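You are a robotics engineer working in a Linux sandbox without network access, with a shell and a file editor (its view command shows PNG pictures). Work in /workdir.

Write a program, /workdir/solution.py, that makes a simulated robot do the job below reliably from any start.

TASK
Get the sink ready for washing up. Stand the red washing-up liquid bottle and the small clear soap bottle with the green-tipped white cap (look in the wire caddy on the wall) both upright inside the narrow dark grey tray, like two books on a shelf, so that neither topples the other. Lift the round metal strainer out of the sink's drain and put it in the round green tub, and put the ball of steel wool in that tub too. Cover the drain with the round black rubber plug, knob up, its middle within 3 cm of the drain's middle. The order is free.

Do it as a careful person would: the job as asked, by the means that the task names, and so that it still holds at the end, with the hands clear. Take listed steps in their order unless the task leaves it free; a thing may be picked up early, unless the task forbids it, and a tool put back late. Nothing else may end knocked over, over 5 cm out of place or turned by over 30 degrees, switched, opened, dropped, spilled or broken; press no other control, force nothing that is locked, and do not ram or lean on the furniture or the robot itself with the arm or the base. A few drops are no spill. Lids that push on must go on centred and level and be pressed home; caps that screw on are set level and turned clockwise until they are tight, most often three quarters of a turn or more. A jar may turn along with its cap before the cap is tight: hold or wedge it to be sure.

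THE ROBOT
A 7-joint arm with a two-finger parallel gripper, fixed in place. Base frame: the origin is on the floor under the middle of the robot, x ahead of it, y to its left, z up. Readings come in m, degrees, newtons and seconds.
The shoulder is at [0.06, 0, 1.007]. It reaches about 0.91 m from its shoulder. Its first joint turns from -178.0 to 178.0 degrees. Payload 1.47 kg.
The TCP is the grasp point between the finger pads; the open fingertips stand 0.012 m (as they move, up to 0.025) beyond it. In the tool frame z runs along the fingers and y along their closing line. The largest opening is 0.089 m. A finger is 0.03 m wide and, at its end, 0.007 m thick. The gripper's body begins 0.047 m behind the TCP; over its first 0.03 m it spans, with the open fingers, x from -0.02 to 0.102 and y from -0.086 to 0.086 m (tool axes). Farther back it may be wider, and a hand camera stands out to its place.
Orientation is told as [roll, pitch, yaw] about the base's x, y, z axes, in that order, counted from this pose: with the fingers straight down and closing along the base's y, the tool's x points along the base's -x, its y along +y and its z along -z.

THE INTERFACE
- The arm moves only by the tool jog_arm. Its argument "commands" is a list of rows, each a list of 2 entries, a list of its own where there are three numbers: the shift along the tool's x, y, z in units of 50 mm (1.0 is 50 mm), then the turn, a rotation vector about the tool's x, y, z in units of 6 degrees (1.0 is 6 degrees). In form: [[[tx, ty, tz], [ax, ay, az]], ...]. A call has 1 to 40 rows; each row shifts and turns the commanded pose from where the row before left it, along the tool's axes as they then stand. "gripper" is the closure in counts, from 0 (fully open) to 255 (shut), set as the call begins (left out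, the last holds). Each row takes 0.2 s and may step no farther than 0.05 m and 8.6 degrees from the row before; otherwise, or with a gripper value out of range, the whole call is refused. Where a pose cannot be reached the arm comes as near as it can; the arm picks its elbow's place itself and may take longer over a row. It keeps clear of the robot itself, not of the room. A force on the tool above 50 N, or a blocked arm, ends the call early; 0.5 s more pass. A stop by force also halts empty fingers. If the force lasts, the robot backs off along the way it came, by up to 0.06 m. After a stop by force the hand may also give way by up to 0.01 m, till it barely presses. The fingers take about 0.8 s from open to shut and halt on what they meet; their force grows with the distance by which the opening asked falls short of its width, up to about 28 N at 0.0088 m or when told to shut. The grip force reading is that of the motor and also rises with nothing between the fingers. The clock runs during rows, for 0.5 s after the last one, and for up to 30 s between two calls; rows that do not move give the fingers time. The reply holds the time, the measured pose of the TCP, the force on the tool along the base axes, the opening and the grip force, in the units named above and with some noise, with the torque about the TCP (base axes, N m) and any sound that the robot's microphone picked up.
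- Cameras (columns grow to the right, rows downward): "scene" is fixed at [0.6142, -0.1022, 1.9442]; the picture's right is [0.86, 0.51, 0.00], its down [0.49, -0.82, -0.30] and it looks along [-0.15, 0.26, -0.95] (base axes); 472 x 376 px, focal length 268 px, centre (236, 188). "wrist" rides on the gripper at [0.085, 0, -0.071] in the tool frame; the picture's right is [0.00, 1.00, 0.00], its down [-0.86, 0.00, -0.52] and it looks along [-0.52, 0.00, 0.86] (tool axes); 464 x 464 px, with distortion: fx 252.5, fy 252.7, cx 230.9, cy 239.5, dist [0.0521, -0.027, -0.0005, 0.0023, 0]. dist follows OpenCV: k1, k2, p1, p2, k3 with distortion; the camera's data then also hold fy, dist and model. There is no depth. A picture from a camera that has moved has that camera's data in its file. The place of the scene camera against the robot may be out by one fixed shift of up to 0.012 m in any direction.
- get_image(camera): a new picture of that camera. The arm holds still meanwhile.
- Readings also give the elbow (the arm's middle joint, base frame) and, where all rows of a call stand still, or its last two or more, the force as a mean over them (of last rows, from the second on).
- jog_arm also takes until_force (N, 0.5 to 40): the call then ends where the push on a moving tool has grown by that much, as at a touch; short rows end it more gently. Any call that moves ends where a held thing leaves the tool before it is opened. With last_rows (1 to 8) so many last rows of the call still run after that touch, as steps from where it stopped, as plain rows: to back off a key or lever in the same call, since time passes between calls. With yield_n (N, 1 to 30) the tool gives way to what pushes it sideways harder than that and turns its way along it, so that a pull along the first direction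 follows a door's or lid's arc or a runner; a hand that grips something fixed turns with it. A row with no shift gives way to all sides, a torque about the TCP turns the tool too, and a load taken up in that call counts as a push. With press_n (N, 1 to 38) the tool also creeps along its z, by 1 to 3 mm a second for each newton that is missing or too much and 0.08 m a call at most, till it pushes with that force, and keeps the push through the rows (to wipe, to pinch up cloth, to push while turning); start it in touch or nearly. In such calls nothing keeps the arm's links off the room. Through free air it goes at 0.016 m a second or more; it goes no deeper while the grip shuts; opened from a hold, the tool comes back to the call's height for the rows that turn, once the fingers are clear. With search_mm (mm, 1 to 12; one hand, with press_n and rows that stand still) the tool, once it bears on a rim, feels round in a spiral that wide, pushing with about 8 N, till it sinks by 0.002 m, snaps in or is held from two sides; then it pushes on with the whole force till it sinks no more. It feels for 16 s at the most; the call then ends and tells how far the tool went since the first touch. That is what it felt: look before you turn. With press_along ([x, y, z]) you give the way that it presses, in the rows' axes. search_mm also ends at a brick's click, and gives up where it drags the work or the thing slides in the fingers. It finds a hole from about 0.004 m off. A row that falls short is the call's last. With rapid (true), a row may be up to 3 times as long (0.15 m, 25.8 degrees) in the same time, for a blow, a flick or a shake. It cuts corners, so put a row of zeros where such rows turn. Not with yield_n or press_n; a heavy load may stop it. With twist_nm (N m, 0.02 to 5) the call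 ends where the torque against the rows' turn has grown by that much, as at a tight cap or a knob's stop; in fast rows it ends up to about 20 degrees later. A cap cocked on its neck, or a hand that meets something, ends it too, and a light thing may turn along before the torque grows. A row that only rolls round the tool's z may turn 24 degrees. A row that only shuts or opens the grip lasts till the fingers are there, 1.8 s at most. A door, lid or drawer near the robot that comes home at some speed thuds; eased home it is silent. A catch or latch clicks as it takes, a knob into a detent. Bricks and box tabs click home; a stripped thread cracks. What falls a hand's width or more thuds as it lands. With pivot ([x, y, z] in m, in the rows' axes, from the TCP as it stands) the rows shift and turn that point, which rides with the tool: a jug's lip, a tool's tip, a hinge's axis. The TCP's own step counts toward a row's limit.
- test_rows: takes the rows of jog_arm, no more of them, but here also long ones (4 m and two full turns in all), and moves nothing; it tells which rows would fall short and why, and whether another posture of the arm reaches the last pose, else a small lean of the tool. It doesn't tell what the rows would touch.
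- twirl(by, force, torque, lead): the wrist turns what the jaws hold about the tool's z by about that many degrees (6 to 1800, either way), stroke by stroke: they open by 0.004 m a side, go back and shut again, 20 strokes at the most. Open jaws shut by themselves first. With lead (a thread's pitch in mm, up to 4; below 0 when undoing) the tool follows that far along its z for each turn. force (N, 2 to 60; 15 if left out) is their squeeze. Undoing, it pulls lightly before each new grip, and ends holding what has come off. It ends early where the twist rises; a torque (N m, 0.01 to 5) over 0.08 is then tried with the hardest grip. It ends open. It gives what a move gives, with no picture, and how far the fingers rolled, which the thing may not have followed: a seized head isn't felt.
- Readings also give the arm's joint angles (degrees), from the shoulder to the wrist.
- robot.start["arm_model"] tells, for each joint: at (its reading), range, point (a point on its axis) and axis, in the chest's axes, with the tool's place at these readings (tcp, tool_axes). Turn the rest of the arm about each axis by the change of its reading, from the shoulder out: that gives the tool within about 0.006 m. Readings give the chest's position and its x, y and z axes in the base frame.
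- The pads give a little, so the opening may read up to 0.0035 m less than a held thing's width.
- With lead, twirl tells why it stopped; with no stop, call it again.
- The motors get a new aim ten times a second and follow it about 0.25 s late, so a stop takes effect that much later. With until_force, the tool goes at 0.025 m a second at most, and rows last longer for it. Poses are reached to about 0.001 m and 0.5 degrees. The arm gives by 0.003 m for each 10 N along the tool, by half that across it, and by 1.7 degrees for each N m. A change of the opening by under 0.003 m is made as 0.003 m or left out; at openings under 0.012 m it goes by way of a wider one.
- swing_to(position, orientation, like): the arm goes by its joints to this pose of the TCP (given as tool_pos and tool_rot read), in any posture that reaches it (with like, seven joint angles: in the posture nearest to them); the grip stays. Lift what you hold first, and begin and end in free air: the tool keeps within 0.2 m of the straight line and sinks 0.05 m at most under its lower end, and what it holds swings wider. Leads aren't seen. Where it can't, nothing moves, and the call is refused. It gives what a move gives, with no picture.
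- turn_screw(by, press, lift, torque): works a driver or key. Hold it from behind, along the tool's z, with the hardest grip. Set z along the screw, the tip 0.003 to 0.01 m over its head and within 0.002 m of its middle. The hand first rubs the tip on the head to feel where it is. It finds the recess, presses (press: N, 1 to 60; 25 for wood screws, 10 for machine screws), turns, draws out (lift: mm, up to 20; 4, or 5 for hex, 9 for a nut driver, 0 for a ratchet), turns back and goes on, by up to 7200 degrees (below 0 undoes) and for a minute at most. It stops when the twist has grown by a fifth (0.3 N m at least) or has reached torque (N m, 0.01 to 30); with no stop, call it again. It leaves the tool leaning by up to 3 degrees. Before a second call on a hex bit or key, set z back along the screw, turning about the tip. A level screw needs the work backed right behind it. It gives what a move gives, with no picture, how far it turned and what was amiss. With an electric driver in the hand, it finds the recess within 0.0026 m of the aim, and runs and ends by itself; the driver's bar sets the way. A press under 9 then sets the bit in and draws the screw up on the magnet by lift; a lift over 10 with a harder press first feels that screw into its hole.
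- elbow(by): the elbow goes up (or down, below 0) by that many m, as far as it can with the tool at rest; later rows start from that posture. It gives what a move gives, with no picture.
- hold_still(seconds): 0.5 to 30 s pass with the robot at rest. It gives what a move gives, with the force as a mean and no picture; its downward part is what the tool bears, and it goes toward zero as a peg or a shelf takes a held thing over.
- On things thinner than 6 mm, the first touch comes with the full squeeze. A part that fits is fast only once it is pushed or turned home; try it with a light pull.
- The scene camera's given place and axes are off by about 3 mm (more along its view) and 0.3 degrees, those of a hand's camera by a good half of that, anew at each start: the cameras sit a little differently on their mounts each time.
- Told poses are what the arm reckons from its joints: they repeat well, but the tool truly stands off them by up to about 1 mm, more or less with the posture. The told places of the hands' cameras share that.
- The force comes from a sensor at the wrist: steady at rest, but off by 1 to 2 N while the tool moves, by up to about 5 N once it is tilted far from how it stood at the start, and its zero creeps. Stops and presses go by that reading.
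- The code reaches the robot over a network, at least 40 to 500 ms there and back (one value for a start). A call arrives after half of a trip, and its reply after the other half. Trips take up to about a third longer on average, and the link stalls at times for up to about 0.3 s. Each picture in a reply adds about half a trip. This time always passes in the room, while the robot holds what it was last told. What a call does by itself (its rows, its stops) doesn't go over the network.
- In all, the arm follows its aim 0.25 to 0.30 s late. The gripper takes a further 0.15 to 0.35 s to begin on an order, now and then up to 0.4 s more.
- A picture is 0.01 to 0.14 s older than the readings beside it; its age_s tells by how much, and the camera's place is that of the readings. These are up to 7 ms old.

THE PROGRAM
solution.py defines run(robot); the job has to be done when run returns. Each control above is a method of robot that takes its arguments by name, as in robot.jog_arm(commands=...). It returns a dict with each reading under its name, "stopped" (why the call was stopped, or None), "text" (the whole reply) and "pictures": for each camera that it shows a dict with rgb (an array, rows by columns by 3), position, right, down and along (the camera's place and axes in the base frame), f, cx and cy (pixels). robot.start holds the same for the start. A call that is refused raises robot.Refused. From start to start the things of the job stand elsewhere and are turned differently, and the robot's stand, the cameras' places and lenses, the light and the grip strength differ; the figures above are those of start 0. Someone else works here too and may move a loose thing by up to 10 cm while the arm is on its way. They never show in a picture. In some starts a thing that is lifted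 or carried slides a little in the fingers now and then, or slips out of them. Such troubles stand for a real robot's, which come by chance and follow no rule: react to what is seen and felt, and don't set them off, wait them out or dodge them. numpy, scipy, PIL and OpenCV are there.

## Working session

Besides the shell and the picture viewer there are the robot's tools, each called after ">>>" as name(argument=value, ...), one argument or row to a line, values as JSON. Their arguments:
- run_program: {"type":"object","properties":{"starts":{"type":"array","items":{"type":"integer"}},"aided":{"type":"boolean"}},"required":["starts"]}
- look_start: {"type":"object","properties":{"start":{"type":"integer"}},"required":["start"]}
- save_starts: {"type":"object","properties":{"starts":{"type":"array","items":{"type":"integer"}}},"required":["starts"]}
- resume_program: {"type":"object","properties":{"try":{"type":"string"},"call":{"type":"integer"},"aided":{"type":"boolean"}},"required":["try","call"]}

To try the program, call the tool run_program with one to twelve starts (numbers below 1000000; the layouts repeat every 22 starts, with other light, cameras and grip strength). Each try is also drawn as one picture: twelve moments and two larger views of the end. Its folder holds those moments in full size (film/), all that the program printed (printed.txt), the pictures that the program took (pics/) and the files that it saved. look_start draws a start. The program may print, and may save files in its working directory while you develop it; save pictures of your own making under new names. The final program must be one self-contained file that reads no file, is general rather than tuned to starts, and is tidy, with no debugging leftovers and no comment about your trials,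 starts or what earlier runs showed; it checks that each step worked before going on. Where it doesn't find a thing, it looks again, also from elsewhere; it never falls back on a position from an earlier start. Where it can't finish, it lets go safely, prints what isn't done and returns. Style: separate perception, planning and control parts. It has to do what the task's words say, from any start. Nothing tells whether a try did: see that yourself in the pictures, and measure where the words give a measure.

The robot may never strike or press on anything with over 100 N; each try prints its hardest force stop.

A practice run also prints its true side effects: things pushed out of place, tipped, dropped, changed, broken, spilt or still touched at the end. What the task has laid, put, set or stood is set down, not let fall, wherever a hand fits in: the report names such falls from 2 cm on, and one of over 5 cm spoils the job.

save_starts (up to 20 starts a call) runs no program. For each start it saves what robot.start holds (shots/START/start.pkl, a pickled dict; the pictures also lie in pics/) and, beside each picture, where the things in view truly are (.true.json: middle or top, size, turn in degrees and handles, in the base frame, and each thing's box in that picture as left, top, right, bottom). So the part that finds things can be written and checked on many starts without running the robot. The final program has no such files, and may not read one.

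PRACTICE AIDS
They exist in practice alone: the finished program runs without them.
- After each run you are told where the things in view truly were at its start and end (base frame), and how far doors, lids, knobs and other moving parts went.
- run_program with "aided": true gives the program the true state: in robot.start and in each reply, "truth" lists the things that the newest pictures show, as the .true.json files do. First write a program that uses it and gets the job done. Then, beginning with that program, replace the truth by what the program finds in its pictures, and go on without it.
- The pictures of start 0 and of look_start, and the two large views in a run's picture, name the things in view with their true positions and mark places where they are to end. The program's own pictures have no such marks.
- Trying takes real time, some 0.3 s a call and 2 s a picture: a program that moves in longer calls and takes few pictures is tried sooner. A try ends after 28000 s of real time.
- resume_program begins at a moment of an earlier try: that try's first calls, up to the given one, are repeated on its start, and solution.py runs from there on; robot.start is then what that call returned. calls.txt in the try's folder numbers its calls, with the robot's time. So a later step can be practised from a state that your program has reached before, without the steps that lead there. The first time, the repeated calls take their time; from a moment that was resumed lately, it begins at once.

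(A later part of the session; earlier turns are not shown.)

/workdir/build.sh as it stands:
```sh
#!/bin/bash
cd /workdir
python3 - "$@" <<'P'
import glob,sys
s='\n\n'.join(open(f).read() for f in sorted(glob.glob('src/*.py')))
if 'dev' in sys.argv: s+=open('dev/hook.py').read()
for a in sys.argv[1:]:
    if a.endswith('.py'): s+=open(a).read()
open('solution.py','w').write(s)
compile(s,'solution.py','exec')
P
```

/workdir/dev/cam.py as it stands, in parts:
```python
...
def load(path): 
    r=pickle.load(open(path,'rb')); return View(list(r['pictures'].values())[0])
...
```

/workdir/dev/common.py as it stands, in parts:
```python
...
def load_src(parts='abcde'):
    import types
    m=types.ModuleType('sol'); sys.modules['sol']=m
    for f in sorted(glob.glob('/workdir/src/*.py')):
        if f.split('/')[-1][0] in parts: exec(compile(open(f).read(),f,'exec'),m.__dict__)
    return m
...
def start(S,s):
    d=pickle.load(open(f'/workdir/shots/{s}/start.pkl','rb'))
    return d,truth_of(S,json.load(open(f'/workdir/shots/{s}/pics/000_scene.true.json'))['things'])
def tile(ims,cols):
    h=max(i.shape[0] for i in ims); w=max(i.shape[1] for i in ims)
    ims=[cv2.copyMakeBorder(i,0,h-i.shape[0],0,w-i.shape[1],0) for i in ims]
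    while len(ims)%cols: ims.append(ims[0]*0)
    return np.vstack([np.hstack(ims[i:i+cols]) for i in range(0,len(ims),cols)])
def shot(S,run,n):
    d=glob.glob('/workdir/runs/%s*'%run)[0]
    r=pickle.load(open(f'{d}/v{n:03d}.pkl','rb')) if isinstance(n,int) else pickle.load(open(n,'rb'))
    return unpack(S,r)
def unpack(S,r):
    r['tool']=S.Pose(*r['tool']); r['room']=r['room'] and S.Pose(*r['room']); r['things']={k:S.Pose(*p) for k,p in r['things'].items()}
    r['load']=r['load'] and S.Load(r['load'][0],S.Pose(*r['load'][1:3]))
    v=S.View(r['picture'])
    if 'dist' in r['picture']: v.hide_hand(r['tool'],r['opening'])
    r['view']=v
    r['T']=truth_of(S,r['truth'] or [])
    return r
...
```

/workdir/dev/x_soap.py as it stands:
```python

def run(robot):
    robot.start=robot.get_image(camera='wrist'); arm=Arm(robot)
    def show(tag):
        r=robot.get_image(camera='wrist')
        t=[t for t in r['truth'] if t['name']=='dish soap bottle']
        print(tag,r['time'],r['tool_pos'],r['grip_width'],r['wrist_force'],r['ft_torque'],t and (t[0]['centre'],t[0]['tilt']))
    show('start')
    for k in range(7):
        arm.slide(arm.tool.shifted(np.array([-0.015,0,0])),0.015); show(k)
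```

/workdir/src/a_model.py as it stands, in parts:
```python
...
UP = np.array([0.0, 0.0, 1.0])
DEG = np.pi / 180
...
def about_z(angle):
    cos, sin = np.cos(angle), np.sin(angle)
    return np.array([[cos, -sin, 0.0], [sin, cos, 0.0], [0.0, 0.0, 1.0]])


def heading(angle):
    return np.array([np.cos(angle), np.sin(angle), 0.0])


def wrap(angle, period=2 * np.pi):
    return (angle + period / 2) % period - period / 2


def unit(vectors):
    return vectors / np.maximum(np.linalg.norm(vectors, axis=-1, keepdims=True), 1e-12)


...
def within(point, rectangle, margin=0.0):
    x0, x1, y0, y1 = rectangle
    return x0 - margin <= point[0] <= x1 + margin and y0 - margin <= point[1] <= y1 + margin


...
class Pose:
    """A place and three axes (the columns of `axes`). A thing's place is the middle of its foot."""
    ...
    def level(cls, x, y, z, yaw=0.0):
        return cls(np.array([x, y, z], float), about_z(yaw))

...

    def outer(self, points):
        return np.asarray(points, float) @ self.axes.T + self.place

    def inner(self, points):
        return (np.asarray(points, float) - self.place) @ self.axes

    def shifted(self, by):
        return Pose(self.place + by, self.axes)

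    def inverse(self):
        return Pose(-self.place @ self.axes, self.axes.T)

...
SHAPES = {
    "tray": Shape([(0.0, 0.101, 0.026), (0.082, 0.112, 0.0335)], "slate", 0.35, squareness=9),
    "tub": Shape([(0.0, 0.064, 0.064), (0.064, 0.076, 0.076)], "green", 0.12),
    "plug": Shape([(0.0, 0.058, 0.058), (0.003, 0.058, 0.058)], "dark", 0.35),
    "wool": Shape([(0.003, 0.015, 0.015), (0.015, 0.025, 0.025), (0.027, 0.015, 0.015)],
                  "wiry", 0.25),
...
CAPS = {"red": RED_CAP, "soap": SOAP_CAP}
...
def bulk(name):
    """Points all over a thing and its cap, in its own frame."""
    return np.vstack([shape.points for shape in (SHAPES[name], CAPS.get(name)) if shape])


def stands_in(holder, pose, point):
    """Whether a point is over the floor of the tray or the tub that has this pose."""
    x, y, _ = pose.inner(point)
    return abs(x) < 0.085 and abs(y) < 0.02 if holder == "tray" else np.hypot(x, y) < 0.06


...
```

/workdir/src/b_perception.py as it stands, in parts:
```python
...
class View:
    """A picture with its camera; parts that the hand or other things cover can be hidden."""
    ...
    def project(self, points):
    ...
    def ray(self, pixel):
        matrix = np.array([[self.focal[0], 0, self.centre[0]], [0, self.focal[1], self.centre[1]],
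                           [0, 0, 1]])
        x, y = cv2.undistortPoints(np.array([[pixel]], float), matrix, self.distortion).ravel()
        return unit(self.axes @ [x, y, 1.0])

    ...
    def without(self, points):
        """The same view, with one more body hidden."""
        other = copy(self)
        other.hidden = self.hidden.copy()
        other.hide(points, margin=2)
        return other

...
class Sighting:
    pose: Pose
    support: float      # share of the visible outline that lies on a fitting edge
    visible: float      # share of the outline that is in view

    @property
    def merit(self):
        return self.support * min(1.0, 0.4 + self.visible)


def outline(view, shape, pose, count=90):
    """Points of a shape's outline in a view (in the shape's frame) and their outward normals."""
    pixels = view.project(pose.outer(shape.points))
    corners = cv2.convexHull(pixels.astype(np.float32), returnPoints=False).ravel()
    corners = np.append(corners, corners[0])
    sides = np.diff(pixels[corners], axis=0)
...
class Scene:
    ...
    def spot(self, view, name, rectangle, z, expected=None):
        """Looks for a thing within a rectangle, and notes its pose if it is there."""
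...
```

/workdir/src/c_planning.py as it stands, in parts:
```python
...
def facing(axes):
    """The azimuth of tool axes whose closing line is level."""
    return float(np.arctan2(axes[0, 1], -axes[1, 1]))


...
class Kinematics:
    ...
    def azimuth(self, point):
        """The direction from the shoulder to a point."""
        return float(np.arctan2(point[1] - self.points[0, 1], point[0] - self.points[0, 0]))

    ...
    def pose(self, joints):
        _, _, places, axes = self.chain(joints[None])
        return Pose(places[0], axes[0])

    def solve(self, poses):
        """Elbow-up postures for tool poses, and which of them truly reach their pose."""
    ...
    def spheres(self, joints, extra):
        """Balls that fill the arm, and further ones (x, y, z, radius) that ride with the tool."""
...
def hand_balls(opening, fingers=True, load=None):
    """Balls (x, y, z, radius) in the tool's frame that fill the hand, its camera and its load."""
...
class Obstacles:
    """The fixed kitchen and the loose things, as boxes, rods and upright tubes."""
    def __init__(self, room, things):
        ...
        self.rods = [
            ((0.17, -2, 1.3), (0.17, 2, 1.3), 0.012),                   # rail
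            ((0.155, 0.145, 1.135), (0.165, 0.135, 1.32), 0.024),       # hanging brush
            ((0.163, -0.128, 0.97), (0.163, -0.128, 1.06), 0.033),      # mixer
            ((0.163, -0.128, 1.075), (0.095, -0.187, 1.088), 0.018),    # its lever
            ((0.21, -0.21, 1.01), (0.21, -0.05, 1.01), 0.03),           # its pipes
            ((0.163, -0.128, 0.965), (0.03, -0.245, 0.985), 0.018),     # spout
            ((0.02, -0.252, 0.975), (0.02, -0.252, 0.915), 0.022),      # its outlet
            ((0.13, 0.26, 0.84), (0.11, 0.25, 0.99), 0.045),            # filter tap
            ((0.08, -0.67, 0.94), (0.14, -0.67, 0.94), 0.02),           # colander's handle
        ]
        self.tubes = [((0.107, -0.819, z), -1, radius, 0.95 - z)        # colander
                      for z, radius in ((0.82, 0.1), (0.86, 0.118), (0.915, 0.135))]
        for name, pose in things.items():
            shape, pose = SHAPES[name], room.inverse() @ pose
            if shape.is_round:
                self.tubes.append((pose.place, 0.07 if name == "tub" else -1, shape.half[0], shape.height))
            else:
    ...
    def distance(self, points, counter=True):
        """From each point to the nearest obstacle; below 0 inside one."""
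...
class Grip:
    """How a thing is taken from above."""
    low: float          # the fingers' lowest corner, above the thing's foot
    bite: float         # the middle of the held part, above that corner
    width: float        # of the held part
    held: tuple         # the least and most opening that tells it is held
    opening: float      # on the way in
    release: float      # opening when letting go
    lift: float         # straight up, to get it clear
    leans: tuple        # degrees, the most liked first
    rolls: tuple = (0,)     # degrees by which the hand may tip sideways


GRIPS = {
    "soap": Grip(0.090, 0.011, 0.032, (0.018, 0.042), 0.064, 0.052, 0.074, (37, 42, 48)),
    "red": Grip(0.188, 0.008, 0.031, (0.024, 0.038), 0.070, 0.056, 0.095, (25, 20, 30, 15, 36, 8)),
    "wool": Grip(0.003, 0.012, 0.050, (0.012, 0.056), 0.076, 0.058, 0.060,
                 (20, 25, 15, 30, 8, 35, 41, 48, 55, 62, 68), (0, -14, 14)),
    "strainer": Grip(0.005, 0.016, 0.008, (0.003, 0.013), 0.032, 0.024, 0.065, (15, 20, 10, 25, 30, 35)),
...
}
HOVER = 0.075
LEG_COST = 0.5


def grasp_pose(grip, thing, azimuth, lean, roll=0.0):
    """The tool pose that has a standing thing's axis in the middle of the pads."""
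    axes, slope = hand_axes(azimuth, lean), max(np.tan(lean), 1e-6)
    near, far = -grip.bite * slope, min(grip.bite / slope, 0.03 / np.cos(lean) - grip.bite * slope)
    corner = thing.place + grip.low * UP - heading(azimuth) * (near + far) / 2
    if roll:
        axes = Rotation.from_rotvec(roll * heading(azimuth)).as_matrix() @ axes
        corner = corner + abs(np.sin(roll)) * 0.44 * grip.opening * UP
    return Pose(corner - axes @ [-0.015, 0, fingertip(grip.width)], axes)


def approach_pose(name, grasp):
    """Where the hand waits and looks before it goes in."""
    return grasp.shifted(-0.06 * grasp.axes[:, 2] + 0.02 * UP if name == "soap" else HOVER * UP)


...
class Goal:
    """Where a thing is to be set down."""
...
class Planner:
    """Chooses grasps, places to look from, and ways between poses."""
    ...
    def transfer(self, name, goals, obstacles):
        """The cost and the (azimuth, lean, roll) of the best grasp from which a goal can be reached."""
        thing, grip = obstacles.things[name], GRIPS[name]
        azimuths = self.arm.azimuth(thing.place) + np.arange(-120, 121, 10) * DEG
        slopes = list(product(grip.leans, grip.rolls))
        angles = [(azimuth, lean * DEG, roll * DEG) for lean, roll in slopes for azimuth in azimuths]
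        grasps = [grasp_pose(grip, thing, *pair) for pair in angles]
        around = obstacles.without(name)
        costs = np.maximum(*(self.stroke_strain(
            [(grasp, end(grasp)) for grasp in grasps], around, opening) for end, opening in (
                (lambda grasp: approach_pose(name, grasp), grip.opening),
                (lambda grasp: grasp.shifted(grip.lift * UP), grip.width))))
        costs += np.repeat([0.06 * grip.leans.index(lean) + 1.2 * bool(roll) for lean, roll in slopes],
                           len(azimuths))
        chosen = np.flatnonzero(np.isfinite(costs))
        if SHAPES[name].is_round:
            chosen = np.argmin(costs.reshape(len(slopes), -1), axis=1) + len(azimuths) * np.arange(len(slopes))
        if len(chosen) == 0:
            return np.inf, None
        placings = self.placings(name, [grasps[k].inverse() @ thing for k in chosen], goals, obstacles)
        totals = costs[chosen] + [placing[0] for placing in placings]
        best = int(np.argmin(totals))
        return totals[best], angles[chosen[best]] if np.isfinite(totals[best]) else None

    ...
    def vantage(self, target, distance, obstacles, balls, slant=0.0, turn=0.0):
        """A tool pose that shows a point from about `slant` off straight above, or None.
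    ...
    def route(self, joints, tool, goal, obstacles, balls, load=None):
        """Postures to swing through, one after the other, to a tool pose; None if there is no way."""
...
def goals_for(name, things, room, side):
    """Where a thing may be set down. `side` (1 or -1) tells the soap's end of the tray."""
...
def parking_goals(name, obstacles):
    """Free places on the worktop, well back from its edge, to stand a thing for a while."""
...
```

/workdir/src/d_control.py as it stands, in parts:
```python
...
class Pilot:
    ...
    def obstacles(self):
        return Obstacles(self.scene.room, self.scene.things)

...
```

View /workdir/view/a.png

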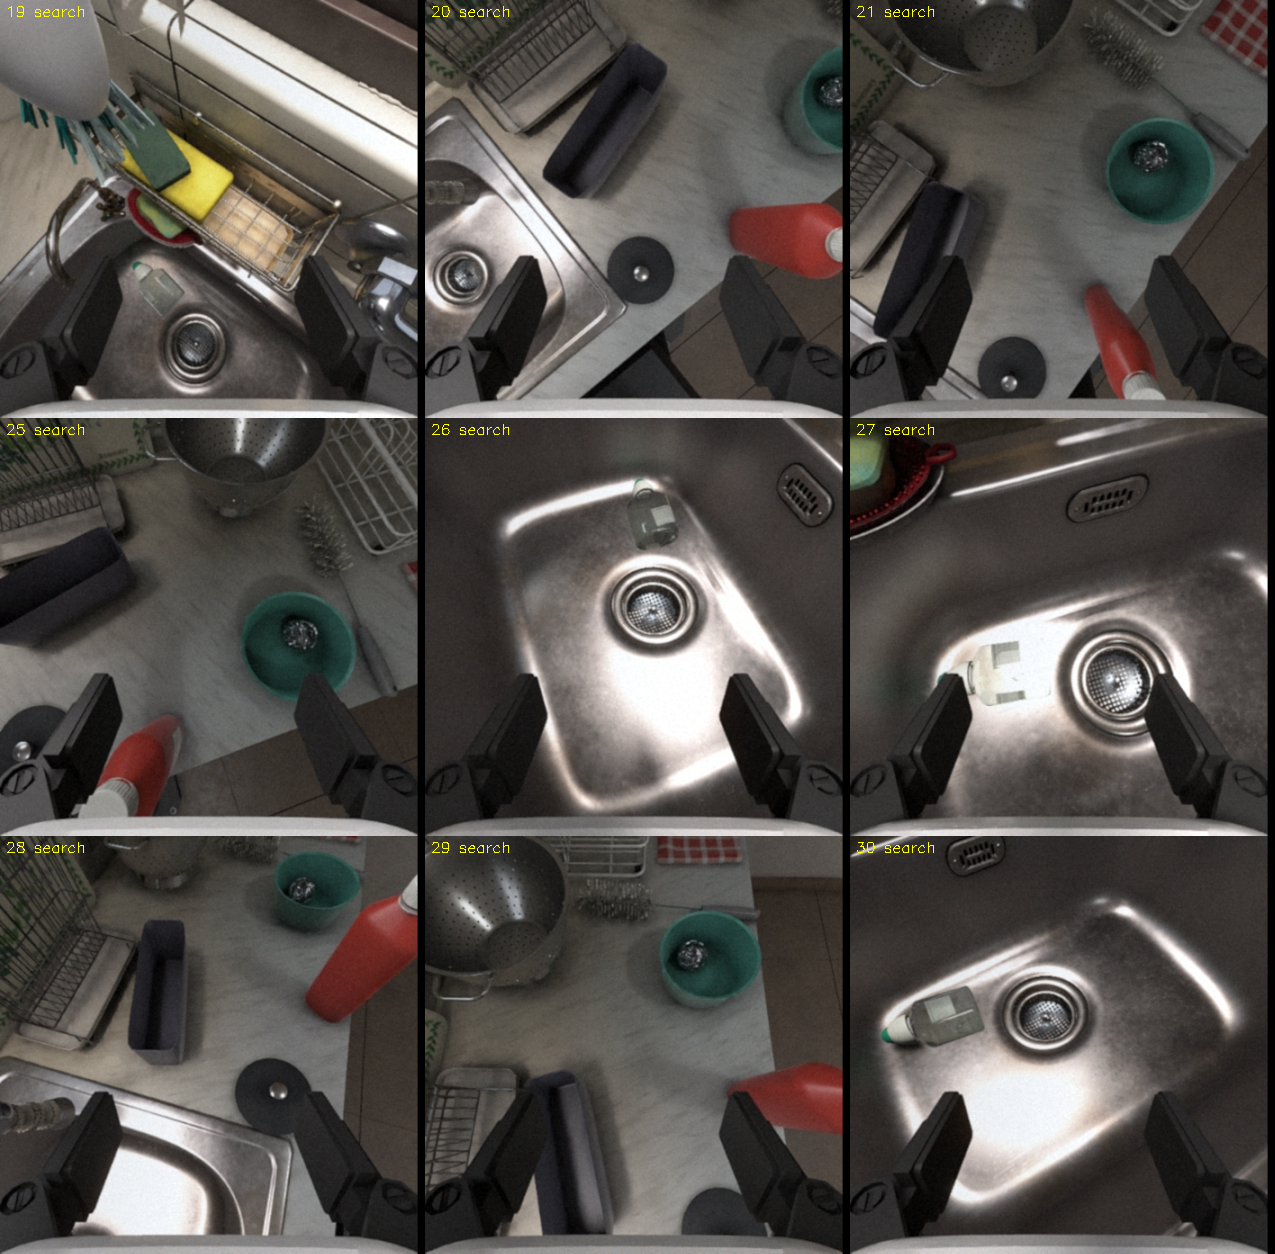

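```bash
cd /workdir && sed -i "s/    robot.start=robot.get_image(camera='wrist'); arm=Arm(robot)/    robot.start=dict(robot.start,pictures=robot.get_image(camera='wrist')['pictures']); arm=Arm(robot)/; s/r=robot.get_image(camera='wrist')$/r=robot.hold_still(seconds=0.5); r['truth']=robot.get_image(camera='wrist')['truth']/" dev/x_soap.py && ./build.sh dev/x_soap.py; python3 - <<'P'
import sys; sys.path.insert(0,'/workdir/dev')
from common import *
S=load_src('abc')
d,T=start(S,31)
for n in (18,19,25,26,27,28,30):
    r=shot(S,'012_start31',n); t=r['tool']; print(n,r['tag'],r['room'].inner(t.place),'az %.0f lean %.0f'%(np.degrees(S.facing(t.axes)),np.degrees(np.arccos(-t.axes[2,2]))))
r=shot(S,'012_start31',27); room=r['room']
w=S.View(d['pictures']['wrist']); t0=S.Pose(np.array(d['tool_pos']),S.Rotation.from_euler('xyz',d['tool_rot'],degrees=True).as_matrix()@np.diag([-1.,1,-1]))
P=S.Planner(d,t0.inverse()@S.Pose(w.eye,w.axes)); ob=S.Obstacles(room,r['things']); balls=S.hand_balls(0.088)
x0,x1,y0,y1=S.CADDY; mid=room.outer([(x0+x1)/2,(y0+y1)/2,S.CADDY_Z+0.0425])
g=P.vantage(mid,0.2+0.35*(x1-x0),ob,balls,30*S.DEG,35*S.DEG); print('goal',room.inner(g.place),np.degrees(S.facing(g.axes)),np.degrees(np.arccos(-g.axes[2,2])))
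j0=P.arm.solve([r['tool']])[0][0]; route=P.route(j0,r['tool'],g,ob,balls); print(np.degrees(j0).round(),np.degrees(route).round())
J=np.linspace(j0,route[0],12); c,rad=P.arm.spheres(J,balls); D=ob.distance(c)-rad
for j,dd,cc in zip(J,D,c): k=np.argmin(dd); print(room.inner(P.arm.pose(j).place),k,dd[k].round(3),room.inner(cc[k]))
P
```

```text
18 search [0.0358 0.0242 0.871 ] az 18 lean 31
19 search [0.1275 0.063  1.0873] az 36 lean 45
25 search [-0.2518 -0.6313  1.0807] az -19 lean 45
26 search [-0.0964 -0.1419  0.8543] az 68 lean 52
27 search [-0.0027  0.0858  0.8458] az -17 lean 45
28 search [-0.1555 -0.2875  1.0601] az -74 lean 52
30 search [-0.1696  0.0801  0.8538] az -32 lean 52
goal [0.1533 0.0396 1.0872] 56.31898077158436 45.0
[ 38.  15.  -5. 128. -83.  32. 122.] [[ 20.  -3.   0. 121.  -2.  17.   2.]
 [  3.  16.   6.  91.  43.  48. -70.]]
[-0.0027  0.0858  0.8458] 22 0.091 [0.0201 0.128  0.8475]
[0.0015 0.0854 0.8597] 22 0.088 [0.023  0.1283 0.8596]
[0.0065 0.0859 0.8751] 22 0.086 [0.0261 0.1296 0.8738]
[0.0122 0.0868 0.8922] 22 0.086 [0.0296 0.1314 0.8903]
[0.0188 0.0877 0.911 ] 19 0.086 [-0.0071  0.1613  0.9547]
[0.0261 0.0882 0.9316] 19 0.082 [-0.0035  0.1595  0.9768]
[0.0341 0.088  0.954 ] 16 0.077 [0.0617 0.0906 1.0639]
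[0.0425 0.0865 0.978 ] 16 0.061 [0.0689 0.0891 1.0883]
[0.0512 0.0834 1.0036] 16 0.05 [0.0747 0.0859 1.1145]
[0.0597 0.0786 1.0305] 16 0.047 [0.0789 0.081  1.1422]
[0.0679 0.0717 1.0585] 16 0.05 [0.0814 0.0741 1.171 ]
[0.0753 0.0627 1.0872] 16 0.056 [0.0819 0.0652 1.2003]
```

>>> resume_program(
  try="012_start28",
  call=28,
  aided=true,
)

```text
start 28: the program ran to its end; ended at 78 s after 24 calls; force stops 0; side effects: dish soap/cap is still touched; picture: runs/015_start28/film.png
truly, at the start (base frame, m): washing-up liquid bottle middle [0.298, -0.538, 0.921], turned 20.0 degrees; door tray top [0.531, -0.489, 0.824], turned 91.0 degrees; dish soap bottle middle [0.745, 0.05, 0.995], turned -90.0 degrees; drain strainer middle [0.547, -0.003, 0.629], turned -90.0 degrees; small plastic tub middle [0.355, -0.754, 0.852], turned 111.0 degrees; steel scourer middle [0.5, -0.66, 0.835], turned -90.0 degrees; sink plug middle [0.365, -0.388, 0.835], turned 166.0 degrees; plug hole top [0.547, -0.003, 0.654], turned -90.0 degrees; dish brush middle [0.706, 0.139, 1.222], turned -90.0 degrees; mixer lever middle [0.7, -0.139, 1.071], turned to -0.0 degrees (shut 0.0, open 24.0); rubber band middle [0.674, -0.162, 1.025]; rubber band middle [0.677, -0.16, 1.025]; rubber band middle [0.68, -0.157, 1.025]; rubber band middle [0.683, -0.155, 1.024]; hot-cold swing of the mixer lever middle [0.71, -0.131, 1.051], turned to 41.0 degrees (shut 41.0, open -41.0); soap bottle cap middle [0.745, 0.05, 1.051], turned -90.0 degrees
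truly, at the end (base frame, m): washing-up liquid bottle middle [0.298, -0.538, 0.921], turned 20.0 degrees; door tray top [0.531, -0.489, 0.824], turned 91.0 degrees; dish soap bottle middle [0.638, 0.049, 1.055], turned -84.0 degrees; drain strainer middle [0.547, -0.003, 0.629], turned -90.0 degrees; small plastic tub middle [0.355, -0.754, 0.852], turned 111.0 degrees; steel scourer middle [0.5, -0.66, 0.835], turned -90.0 degrees; sink plug middle [0.365, -0.388, 0.835], turned 166.0 degrees; plug hole top [0.547, -0.003, 0.654], turned -90.0 degrees; soap bottle cap middle [0.639, 0.049, 1.111], turned -84.0 degrees; dish brush middle [0.706, 0.139, 1.222], turned -90.0 degrees; mixer lever middle [0.7, -0.139, 1.071], turned to -0.0 degrees (shut 0.0, open 24.0); hot-cold swing of the mixer lever middle [0.71, -0.131, 1.051], turned to 41.0 degrees (shut 41.0, open -41.0); rubber band middle [0.683, -0.155, 1.024]; rubber band middle [0.68, -0.157, 1.025]; rubber band middle [0.677, -0.16, 1.025]; rubber band middle [0.674, -0.162, 1.025]
truly, parts that move: mixer lever turns from 0 (shut) to 24 (open) degrees: -0 at the start, -0 to -0 on the way, -0 at the end; hot-cold swing of the mixer lever turns from 41 (shut) to -41 (open) degrees: 41 at the start, 41 to 41 on the way, 41 at the end; swivel spout turns from 41 (shut) to 0 (open) degrees: 41 at the start, 41 to 41 on the way, 41 at the end
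start 58.2 [0.7383, 0.046, 1.1341] 0.0308 [-0.4, 0.2, -0.9] [-0.07, -0.07, -0.02] ([0.745, 0.049, 1.069], 0)
0 61.0 [0.723, 0.0452, 1.134] 0.0308 [-0.3, 0.3, -0.5] [-0.09, -0.03, -0.03] ([0.73, 0.048, 1.068], 0)
1 63.8 [0.7081, 0.0459, 1.1338] 0.0308 [-0.4, 0.5, -0.8] [-0.09, -0.04, -0.05] ([0.715, 0.049, 1.068], 0)
2 66.6 [0.6928, 0.0462, 1.1339] 0.0304 [-0.4, 0.2, -0.9] [-0.06, -0.04, -0.02] ([0.698, 0.049, 1.055], 0)
3 69.4 [0.6774, 0.046, 1.1338] 0.0304 [-0.3, 0.6, -0.5] [-0.12, -0.02, -0.06] ([0.683, 0.048, 1.055], 0)
4 72.2 [0.6626, 0.0459, 1.1338] 0.0304 [-0.1, 0.5, -0.8] [-0.09, -0.03, -0.04] ([0.668, 0.048, 1.055], 0)
5 75.0 [0.6478, 0.0459, 1.1335] 0.0304 [-0.1, 0.2, -0.6] [-0.08, -0.01, -0.02] ([0.654, 0.048, 1.054], 0)
6 77.8 [0.6329, 0.0463, 1.1336] 0.0304 [-0.3, 0.2, -0.7] [-0.07, -0.03, -0.02] ([0.638, 0.049, 1.055], 0)
```

```bash
cd /workdir && python3 - <<'P'
import sys; sys.path.insert(0,'/workdir/dev')
from common import *
S=load_src('abc')
d,T=start(S,31); print(np.array(d['arm_model']['range']).tolist())
ims=[]
for run,n in (('012_start31',19),('012_start31',3),('012_start31',4),('012_start30',3),('012_start30',5),('012_start22',6)):
    r=shot(S,run,n); im=cv2.resize(r['picture']['rgb'][:,:,::-1],None,fx=0.9,fy=0.9); room=r['room']
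    p=(r['view'].project(room.outer([(0.13,0.26,0.84),(0.11,0.25,0.99)]))*0.9).astype(int)
    cv2.line(im,tuple(p[0].tolist()),tuple(p[1].tolist()),(0,255,255),1); ims.append(im)
cv2.imwrite('view/a.png',tile(ims,3))
P
```

```text
[[-175.0, 175.0], [-116.0, 118.0], [-175.0, 175.0], [-3.0, 181.0], [-175.0, 175.0], [-95.0, 178.0], [-175.0, 175.0]]
```

View /workdir/view/a.png

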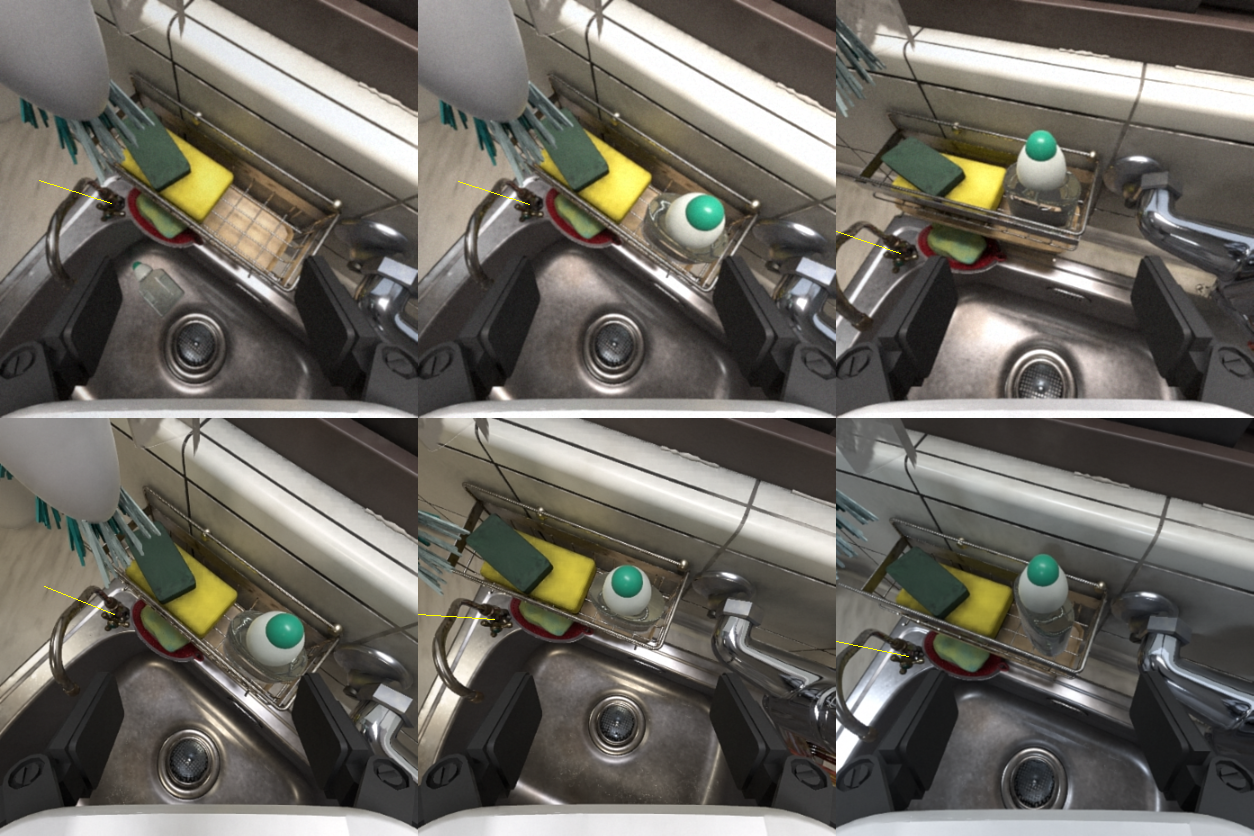

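```bash
cd /workdir && python3 - <<'P'
import sys; sys.path.insert(0,'/workdir/dev')
from common import *
S=load_src('abc')
obs=[('012_start31',19,(68,280)),('012_start30',3,(75,274)),('012_start30',5,(60,279)),('012_start31',4,(32,328)),('012_start22',6,(30,319))]
A=np.zeros((3,3));b=np.zeros(3)
for run,n,px in obs:
    r=shot(S,run,n); v=r['view']; e=r['room'].inner(v.eye); w=v.ray(np.array(px)/0.9)@r['room'].axes; M=np.eye(3)-np.outer(w,w); A+=M; b+=M@e
print(np.linalg.solve(A,b),np.linalg.eigvalsh(A))
import json
for s in range(40):
    for f in glob.glob(f'shots/{s}/pics/*.true.json'):
        for t in json.load(open(f))['things']:
            if 'filter' in t['name'] and s<8: d,T=start(S,s); print(s,t['name'],T['drain'].inner(t['centre']),t.get('size'))
ims=[]
for run,n in (('012_start31',1),('012_start30',1),('012_start22',1),('012_start26',1)):
    r=shot(S,run,n); room=shot(S,run,3)['room']; c=r['view'].project(room.outer((0.08,0.23,0.9))).astype(int); im=r['picture']['rgb'][:,:,::-1]
    im=cv2.resize(cv2.getRectSubPix(np.ascontiguousarray(im),(70,70),tuple(c.astype(float))),None,fx=4,fy=4,interpolation=cv2.INTER_CUBIC); ims.append(im)
P
```

```text
[0.0444 0.1769 0.9462] [0.0546 4.9496 4.9958]
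```

```bash
cd /workdir && cat > dev/e9.py <<'P'
from common import *
S=load_src('abc')
G=np.array([(0.15,0.275,0.83),(0.15,0.275,0.95),(0.135,0.26,0.995),(0.097,0.226,1.015),(0.06,0.19,0.995),(0.044,0.177,0.946)])
C=[]
for f in sorted(glob.glob('/workdir/runs/01[012]*/v*.pkl')):
    if int(f[-7:-4])>8 and 'start31' not in f and 'start28' not in f: continue
    r=pickle.load(open(f,'rb'))
    if not r['room'] or 'dist' not in r['picture']: continue
    room=S.Pose(*r['room']); p=r['picture']; ax=np.array([p['right'],p['down'],p['along']]).T; q=(room.outer(G[2:])-p['position'])@ax
    if (q[:,2]>0.05).all() and (np.abs(q[:,:2]/q[:,2:])<0.88).all(): C.append((f,S.unit(room.inner(p['position'])-G[4])))
ch=[C[0]]
for k in range(5): ch.append(max(C,key=lambda c:min(np.linalg.norm(c[1]-d[1]) for d in ch)))
ims=[]
for f,w in ch:
    r=unpack(S,pickle.load(open(f,'rb'))); p=r['view'].project(r['room'].outer(G)); c=p[1:].mean(0); h=max(60,np.abs(p[1:]-c).max()*1.5); k=400/(2*h)
    im=cv2.warpAffine(np.ascontiguousarray(r['picture']['rgb'][:,:,::-1]),np.array([[k,0,200-k*c[0]],[0,k,200-k*c[1]]]),(400,400),flags=cv2.INTER_CUBIC)
    for q in (p-c)*k+200: cv2.circle(im,tuple(q.astype(int).tolist()),3,(0,255,255),-1)
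    ims.append(im); print(f[-25:],w,c,k)
cv2.imwrite('/workdir/view/a.png',tile(ims,3))
P
cd dev; python3 e9.py
```

```text
/runs/010_start1/v003.pkl [ 0.1861 -0.4252  0.8858] [ 92.5111 244.5494] 1.994685024729937
runs/012_start28/v055.pkl [ 0.0899 -0.0188  0.9958] [183.5473 339.3776] 1.8535584134059266
runs/012_start31/v052.pkl [ 0.3741 -0.5317  0.7598] [ 65.708  178.8845] 1.6686373520616178
runs/012_start31/v084.pkl [ 0.0605 -0.1387  0.9885] [153.9298 330.1205] 2.0154593568476846
/runs/010_start9/v003.pkl [ 0.3081 -0.477   0.8231] [ 61.8811 234.7996] 1.646532984039212
runs/012_start28/v010.pkl [ 0.1229 -0.3926  0.9115] [110.5666 268.669 ] 2.583729991649499
```

View /workdir/view/a.png

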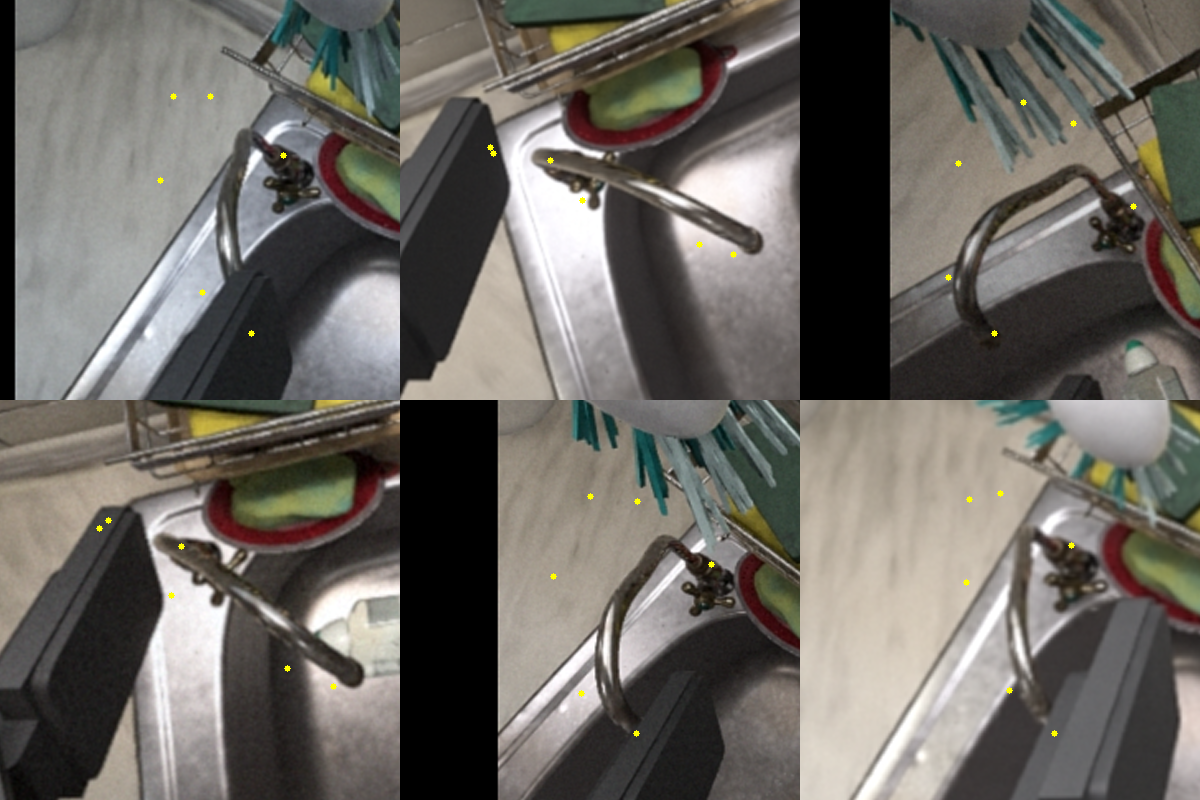

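```bash
cd /workdir/dev && cat >> e9.py <<'P'
for pts in ({1:(352,243),2:(192,340),3:(352,277),4:(228,322)},{0:(246,135),1:(140,157),2:(283,173),3:(163,143),4:(267,142),5:(228,133)},{1:(285,212),2:(163,275),4:(207,250),3:(285,230)}):
    A=np.zeros((3,3));b=np.zeros(3)
    for i,px in pts.items():
        r=unpack(S,pickle.load(open(ch[i][0],'rb'))); v=r['view']; p=v.project(r['room'].outer(G)); c=p[1:].mean(0); h=max(60,np.abs(p[1:]-c).max()*1.5); k=400/(2*h)
        e=r['room'].inner(v.eye); w=v.ray((np.array(px)-200)/k+c)@r['room'].axes; M=np.eye(3)-np.outer(w,w); A+=M; b+=M@e
    print('PT',np.linalg.solve(A,b),np.linalg.eigvalsh(A)[0])
P
python3 e9.py | grep PT
```

```text
PT [0.0499 0.1683 0.9675] 0.26235104866934483
PT [0.1381 0.2574 0.9265] 0.17832658197517706
PT [0.075  0.1886 0.9997] 0.32460970363244834
```

```bash
cd /workdir && cp -r src src_before_lying && python3 - <<'P'
def sub(f,a,b):
    s=open(f).read(); assert s.count(a)==1,(f,a,s.count(a)); open(f,'w').write(s.replace(a,b))
A,B,C,D,E=['src/'+n for n in ('a_model.py','b_perception.py','c_planning.py','d_control.py','e_job.py')]
sub(C,'''            ((0.13, 0.26, 0.84), (0.11, 0.25, 0.99), 0.045),            # filter tap
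''','''            ((0.135, 0.26, 0.83), (0.135, 0.26, 0.91), 0.035),          # filter tap
            ((0.138, 0.257, 0.93), (0.08, 0.195, 0.99), 0.02),          # its neck
            ((0.08, 0.195, 0.99), (0.05, 0.168, 0.96), 0.02),           # its outlet
''')
sub(A,'''    def outer(self, points):''','''    @property
    def lies(self):
        return self.tilt > 45 * DEG

    @property
    def bearing(self):
        """The azimuth to which the top of a lying thing points."""
        return float(np.arctan2(self.axes[1, 2], self.axes[0, 2]))

    def outer(self, points):''')
sub(A,'''def stands_in(''','''def laid(name, spot, bearing, along):
    """The pose of a bottle on its flat side, which has the point `along` its axis over a spot."""
    way = heading(bearing)
    return Pose(spot + SHAPES[name].half[1] * UP - along * way, np.stack([np.cross(UP, way), UP, way], axis=1))


def stands_in(''')
sub(C,'''    rolls: tuple = (0,)     # degrees by which the hand may tip sideways
''','''    rolls: tuple = (0,)     # degrees by which the hand may tip sideways
    along: float = 0.0      # on a lying bottle, from its foot to the held part
''')
sub(C,'''HOVER = 0.075
''','''LYING_GRIPS = {
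    "soap": Grip(0.005, 0.016, 0.032, (0.018, 0.042), 0.060, 0.052, 0.04,
                 (-25, -15, 0, 15, 25, 35, 45), along=0.104),
    "red": Grip(0.008, 0.017, 0.078, (0.066, 0.083), 0.089, 0.089, 0.04, (-20, -10, 0, 10, 20), along=0.125),
}
HOVER = 0.075
''')
sub(C,'''def grasp_pose(grip, thing, azimuth, lean, roll=0.0):
    """The tool pose that has a standing thing's axis in the middle of the pads."""
    axes, slope''','''def grip_for(name, pose):
    return (LYING_GRIPS if pose.lies else GRIPS)[name]


def grasp_pose(grip, thing, azimuth, lean, roll=0.0):
    """The tool pose that has a thing's held part in the middle of the pads."""
    if lean < 0:
        return grasp_pose(grip, thing, azimuth + np.pi, -lean) @ Pose.level(0, 0, 0, np.pi)
    if thing.lies:
        azimuth += wrap(thing.bearing - azimuth, np.pi)
        thing = Pose(thing.outer(grip.along * UP) - (grip.low + grip.bite) * UP)
    axes, slope''')
sub(C,'''def approach_pose(name, grasp):
    """Where the hand waits and looks before it goes in."""
    return grasp.shifted(-0.06 * grasp.axes[:, 2] + 0.02 * UP if name == "soap" else HOVER * UP)''','''def approach_pose(grip, grasp):
    """Where the hand waits and looks before it goes in; the soap is come at from the front."""
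    return grasp.shifted(-0.06 * grasp.axes[:, 2] + 0.02 * UP if grip is GRIPS["soap"] else HOVER * UP)''')
sub(C,'''        thing, grip = obstacles.things[name], GRIPS[name]
        azimuths = self.arm.azimuth(thing.place) + np.arange(-120, 121, 10) * DEG
''','''        thing = obstacles.things[name]
        grip, around = grip_for(name, thing), obstacles.without(name)
        azimuths = self.arm.azimuth(thing.place) + np.arange(-120, 121, 10) * DEG
        if thing.lies:
            azimuths, around = thing.bearing + np.array([0, np.pi]), obstacles
''')
sub(C,'''        around = obstacles.without(name)
        costs = np.max''','''        costs = np.max''')
sub(C,"approach_pose(name, grasp), grip.opening","approach_pose(grip, grasp), grip.opening")
P
cat dev/mc.py | head -30
```

```text
from common import *
from multiprocessing import Pool
import os
S=load_src('abc')
def job(s):
    d,T=start(S,s); room=T.pop('drain'); P=S.Planner(d,None); rng=np.random.default_rng(s); out=[]
    for n in sys.argv[1].split(','):
        k=0
        while k<int(sys.argv[2]):
            a=rng.uniform(0,7); p=T[n].shifted(rng.uniform(0.05,0.1)*S.heading(a)) if k else T[n]
            q=room.inner(p.place); ob=S.Obstacles(room,T).without(n); sh=S.SHAPES[n]
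            if k and (not S.within(q,S.WORKTOP,-0.02) or q[1]>-0.33 or ob.distance(p.outer(np.vstack([sh.points[::3],[[0,0,0.01]]])),counter=False).min()<0.008): 
                if rng.random()<0.01: k+=1
                continue
            k+=1; th=dict(T); th[n]=p; best=[]
            for side in (1,-1):
                t=dict(th); todo=['soap','red','wool','strainer','plug']; cs={}
                for rnd in range(2):
                    for m in list(todo):
                        if m=='strainer' and 'wool' in todo and rnd==0: continue
                        g=S.goals_for(m,t,room,side); c,ang=P.transfer(m,g,S.Obstacles(room,t))
                        if ang: t[m]=g[0].pose; todo.remove(m); cs[m]=(round(c,1),int(np.degrees(ang[1])))
                best.append((todo,cs))
            if any(b[0] for b in best) or max(c[0] for b in best for c in b[1].values())>float(sys.argv[3]):
                out.append('%2d %s at %.3f %.3f col %.3f %s'%(s,n,q[0],q[1],np.hypot(q[0]-.107,q[1]+.819),[(b[0],{k:(float(v[0]),v[1]) for k,v in b[1].items() if v[0]>float(sys.argv[3])}) for b in best]))
    return out
if __name__=='__main__':
    os.environ['OMP_NUM_THREADS']='1'
    with Pool(os.cpu_count()) as p:
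        for o in p.imap(job,range(22)):
```

```bash
cd /workdir/dev && cat > mc4.py <<'P'
from common import *
from multiprocessing import Pool
import os
S=load_src('abc')
def sample(rng,n,where,room,T):
    while True:
        rect,z=(S.BASIN_FLOOR,S.BASIN_Z) if where=='basin' else ((-0.31,0.08,-0.75,-0.3),S.COUNTER_Z)
        h=S.CAPS[n].height
        p=S.laid(n,room.outer([rng.uniform(*rect[:2]),rng.uniform(*rect[2:]),z]),rng.uniform(0,7),h/2); q=p.outer(S.bulk(n)[::3])
        if where=='basin' and all(S.within(x,S.BASIN_FLOOR,0.01) for x in room.inner(q)): return p
        if where!='basin' and S.Obstacles(room,T).without(n).distance(q,counter=False).min()>0.001: return p
def job(s):
    d,T=start(S,s); room=T.pop('drain'); P=S.Planner(d,None); rng=np.random.default_rng(s); out=[]
    n,where=sys.argv[1:3]
    if n=='red': T['soap']=S.goals_for('soap',T,room,1)[0].pose
    for k in range(int(sys.argv[3])):
        th=dict(T); th[n]=sample(rng,n,where,room,T); ob=S.Obstacles(room,th)
        bas=[S.Goal(S.Pose(room.outer([x,y,S.BASIN_Z]),S.about_z(a*S.DEG)),0.04) for x,y in ((-0.12,0),(-0.1,0.12),(-0.1,-0.12),(0.04,0.13),(0.04,-0.13)) for a in range(0,180,30)]
        rest=[S.Goal(S.laid(n,room.outer([-0.11,0,S.BASIN_Z]),a*S.DEG,S.CAPS[n].height/2),0.04) for a in range(0,360,30)]
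        sets=[S.goals_for(n,th,room,1)+S.goals_for(n,th,room,-1),S.parking_goals(n,ob),bas,rest]
        r=[P.transfer(n,g,ob) if g else (np.inf,None) for g in sets]
        out.append([c for c,a in r]+[np.degrees(r[1][1][1]) if r[1][1] else np.nan])
    return out
if __name__=='__main__':
    with Pool(os.cpu_count()) as p: R=np.array(sum(p.map(job,range(22)),[]))
    F=np.isfinite(R[:,:4]); print(sys.argv[1:],'tray,counter,basin,relay',F.mean(0).round(2),'any upright',F[:,:3].any(1).mean().round(2),'counter|basin',F[:,1:3].any(1).mean().round(2),'any',F.any(1).mean().round(2),'median cost',[np.median(R[F[:,k],k]).round(1) for k in range(4)], dict(zip(*[x.tolist() for x in np.unique(R[:,4].round(),return_counts=True)])))
P
export OMP_NUM_THREADS=1; nproc; time python3 mc4.py soap basin 4; python3 mc4.py red counter 4;  python3 mc4.py soap counter 2
```

```text
1
['soap', 'basin', '4'] tray,counter,basin,relay [0.68 0.8  0.75 0.95] any upright 0.81 counter|basin 0.81 any 0.95 median cost [np.float64(1.5), np.float64(1.8), np.float64(0.6), np.float64(0.2)] {-25.0: 20, -15.0: 20, 0.0: 8, 15.0: 15, 25.0: 7, nan: 18}
['red', 'counter', '4'] tray,counter,basin,relay [0.68 0.72 0.68 0.72] any upright 0.72 counter|basin 0.72 any 0.72 median cost [np.float64(1.5), np.float64(1.4), np.float64(1.1), np.float64(0.8)] {-20.0: 1, -10.0: 25, 10.0: 10, 20.0: 27, nan: 25}
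['soap', 'counter', '2'] tray,counter,basin,relay [0.36 0.48 0.45 0.64] any upright 0.48 counter|basin 0.48 any 0.64 median cost [np.float64(1.7), np.float64(2.2), np.float64(0.8), np.float64(0.5)] {-25.0: 8, -15.0: 1, 0.0: 3, 15.0: 4, 25.0: 3, 45.0: 2, nan: 23}
real	0m34.504s
user	1m2.364s
sys	0m1.411s
```

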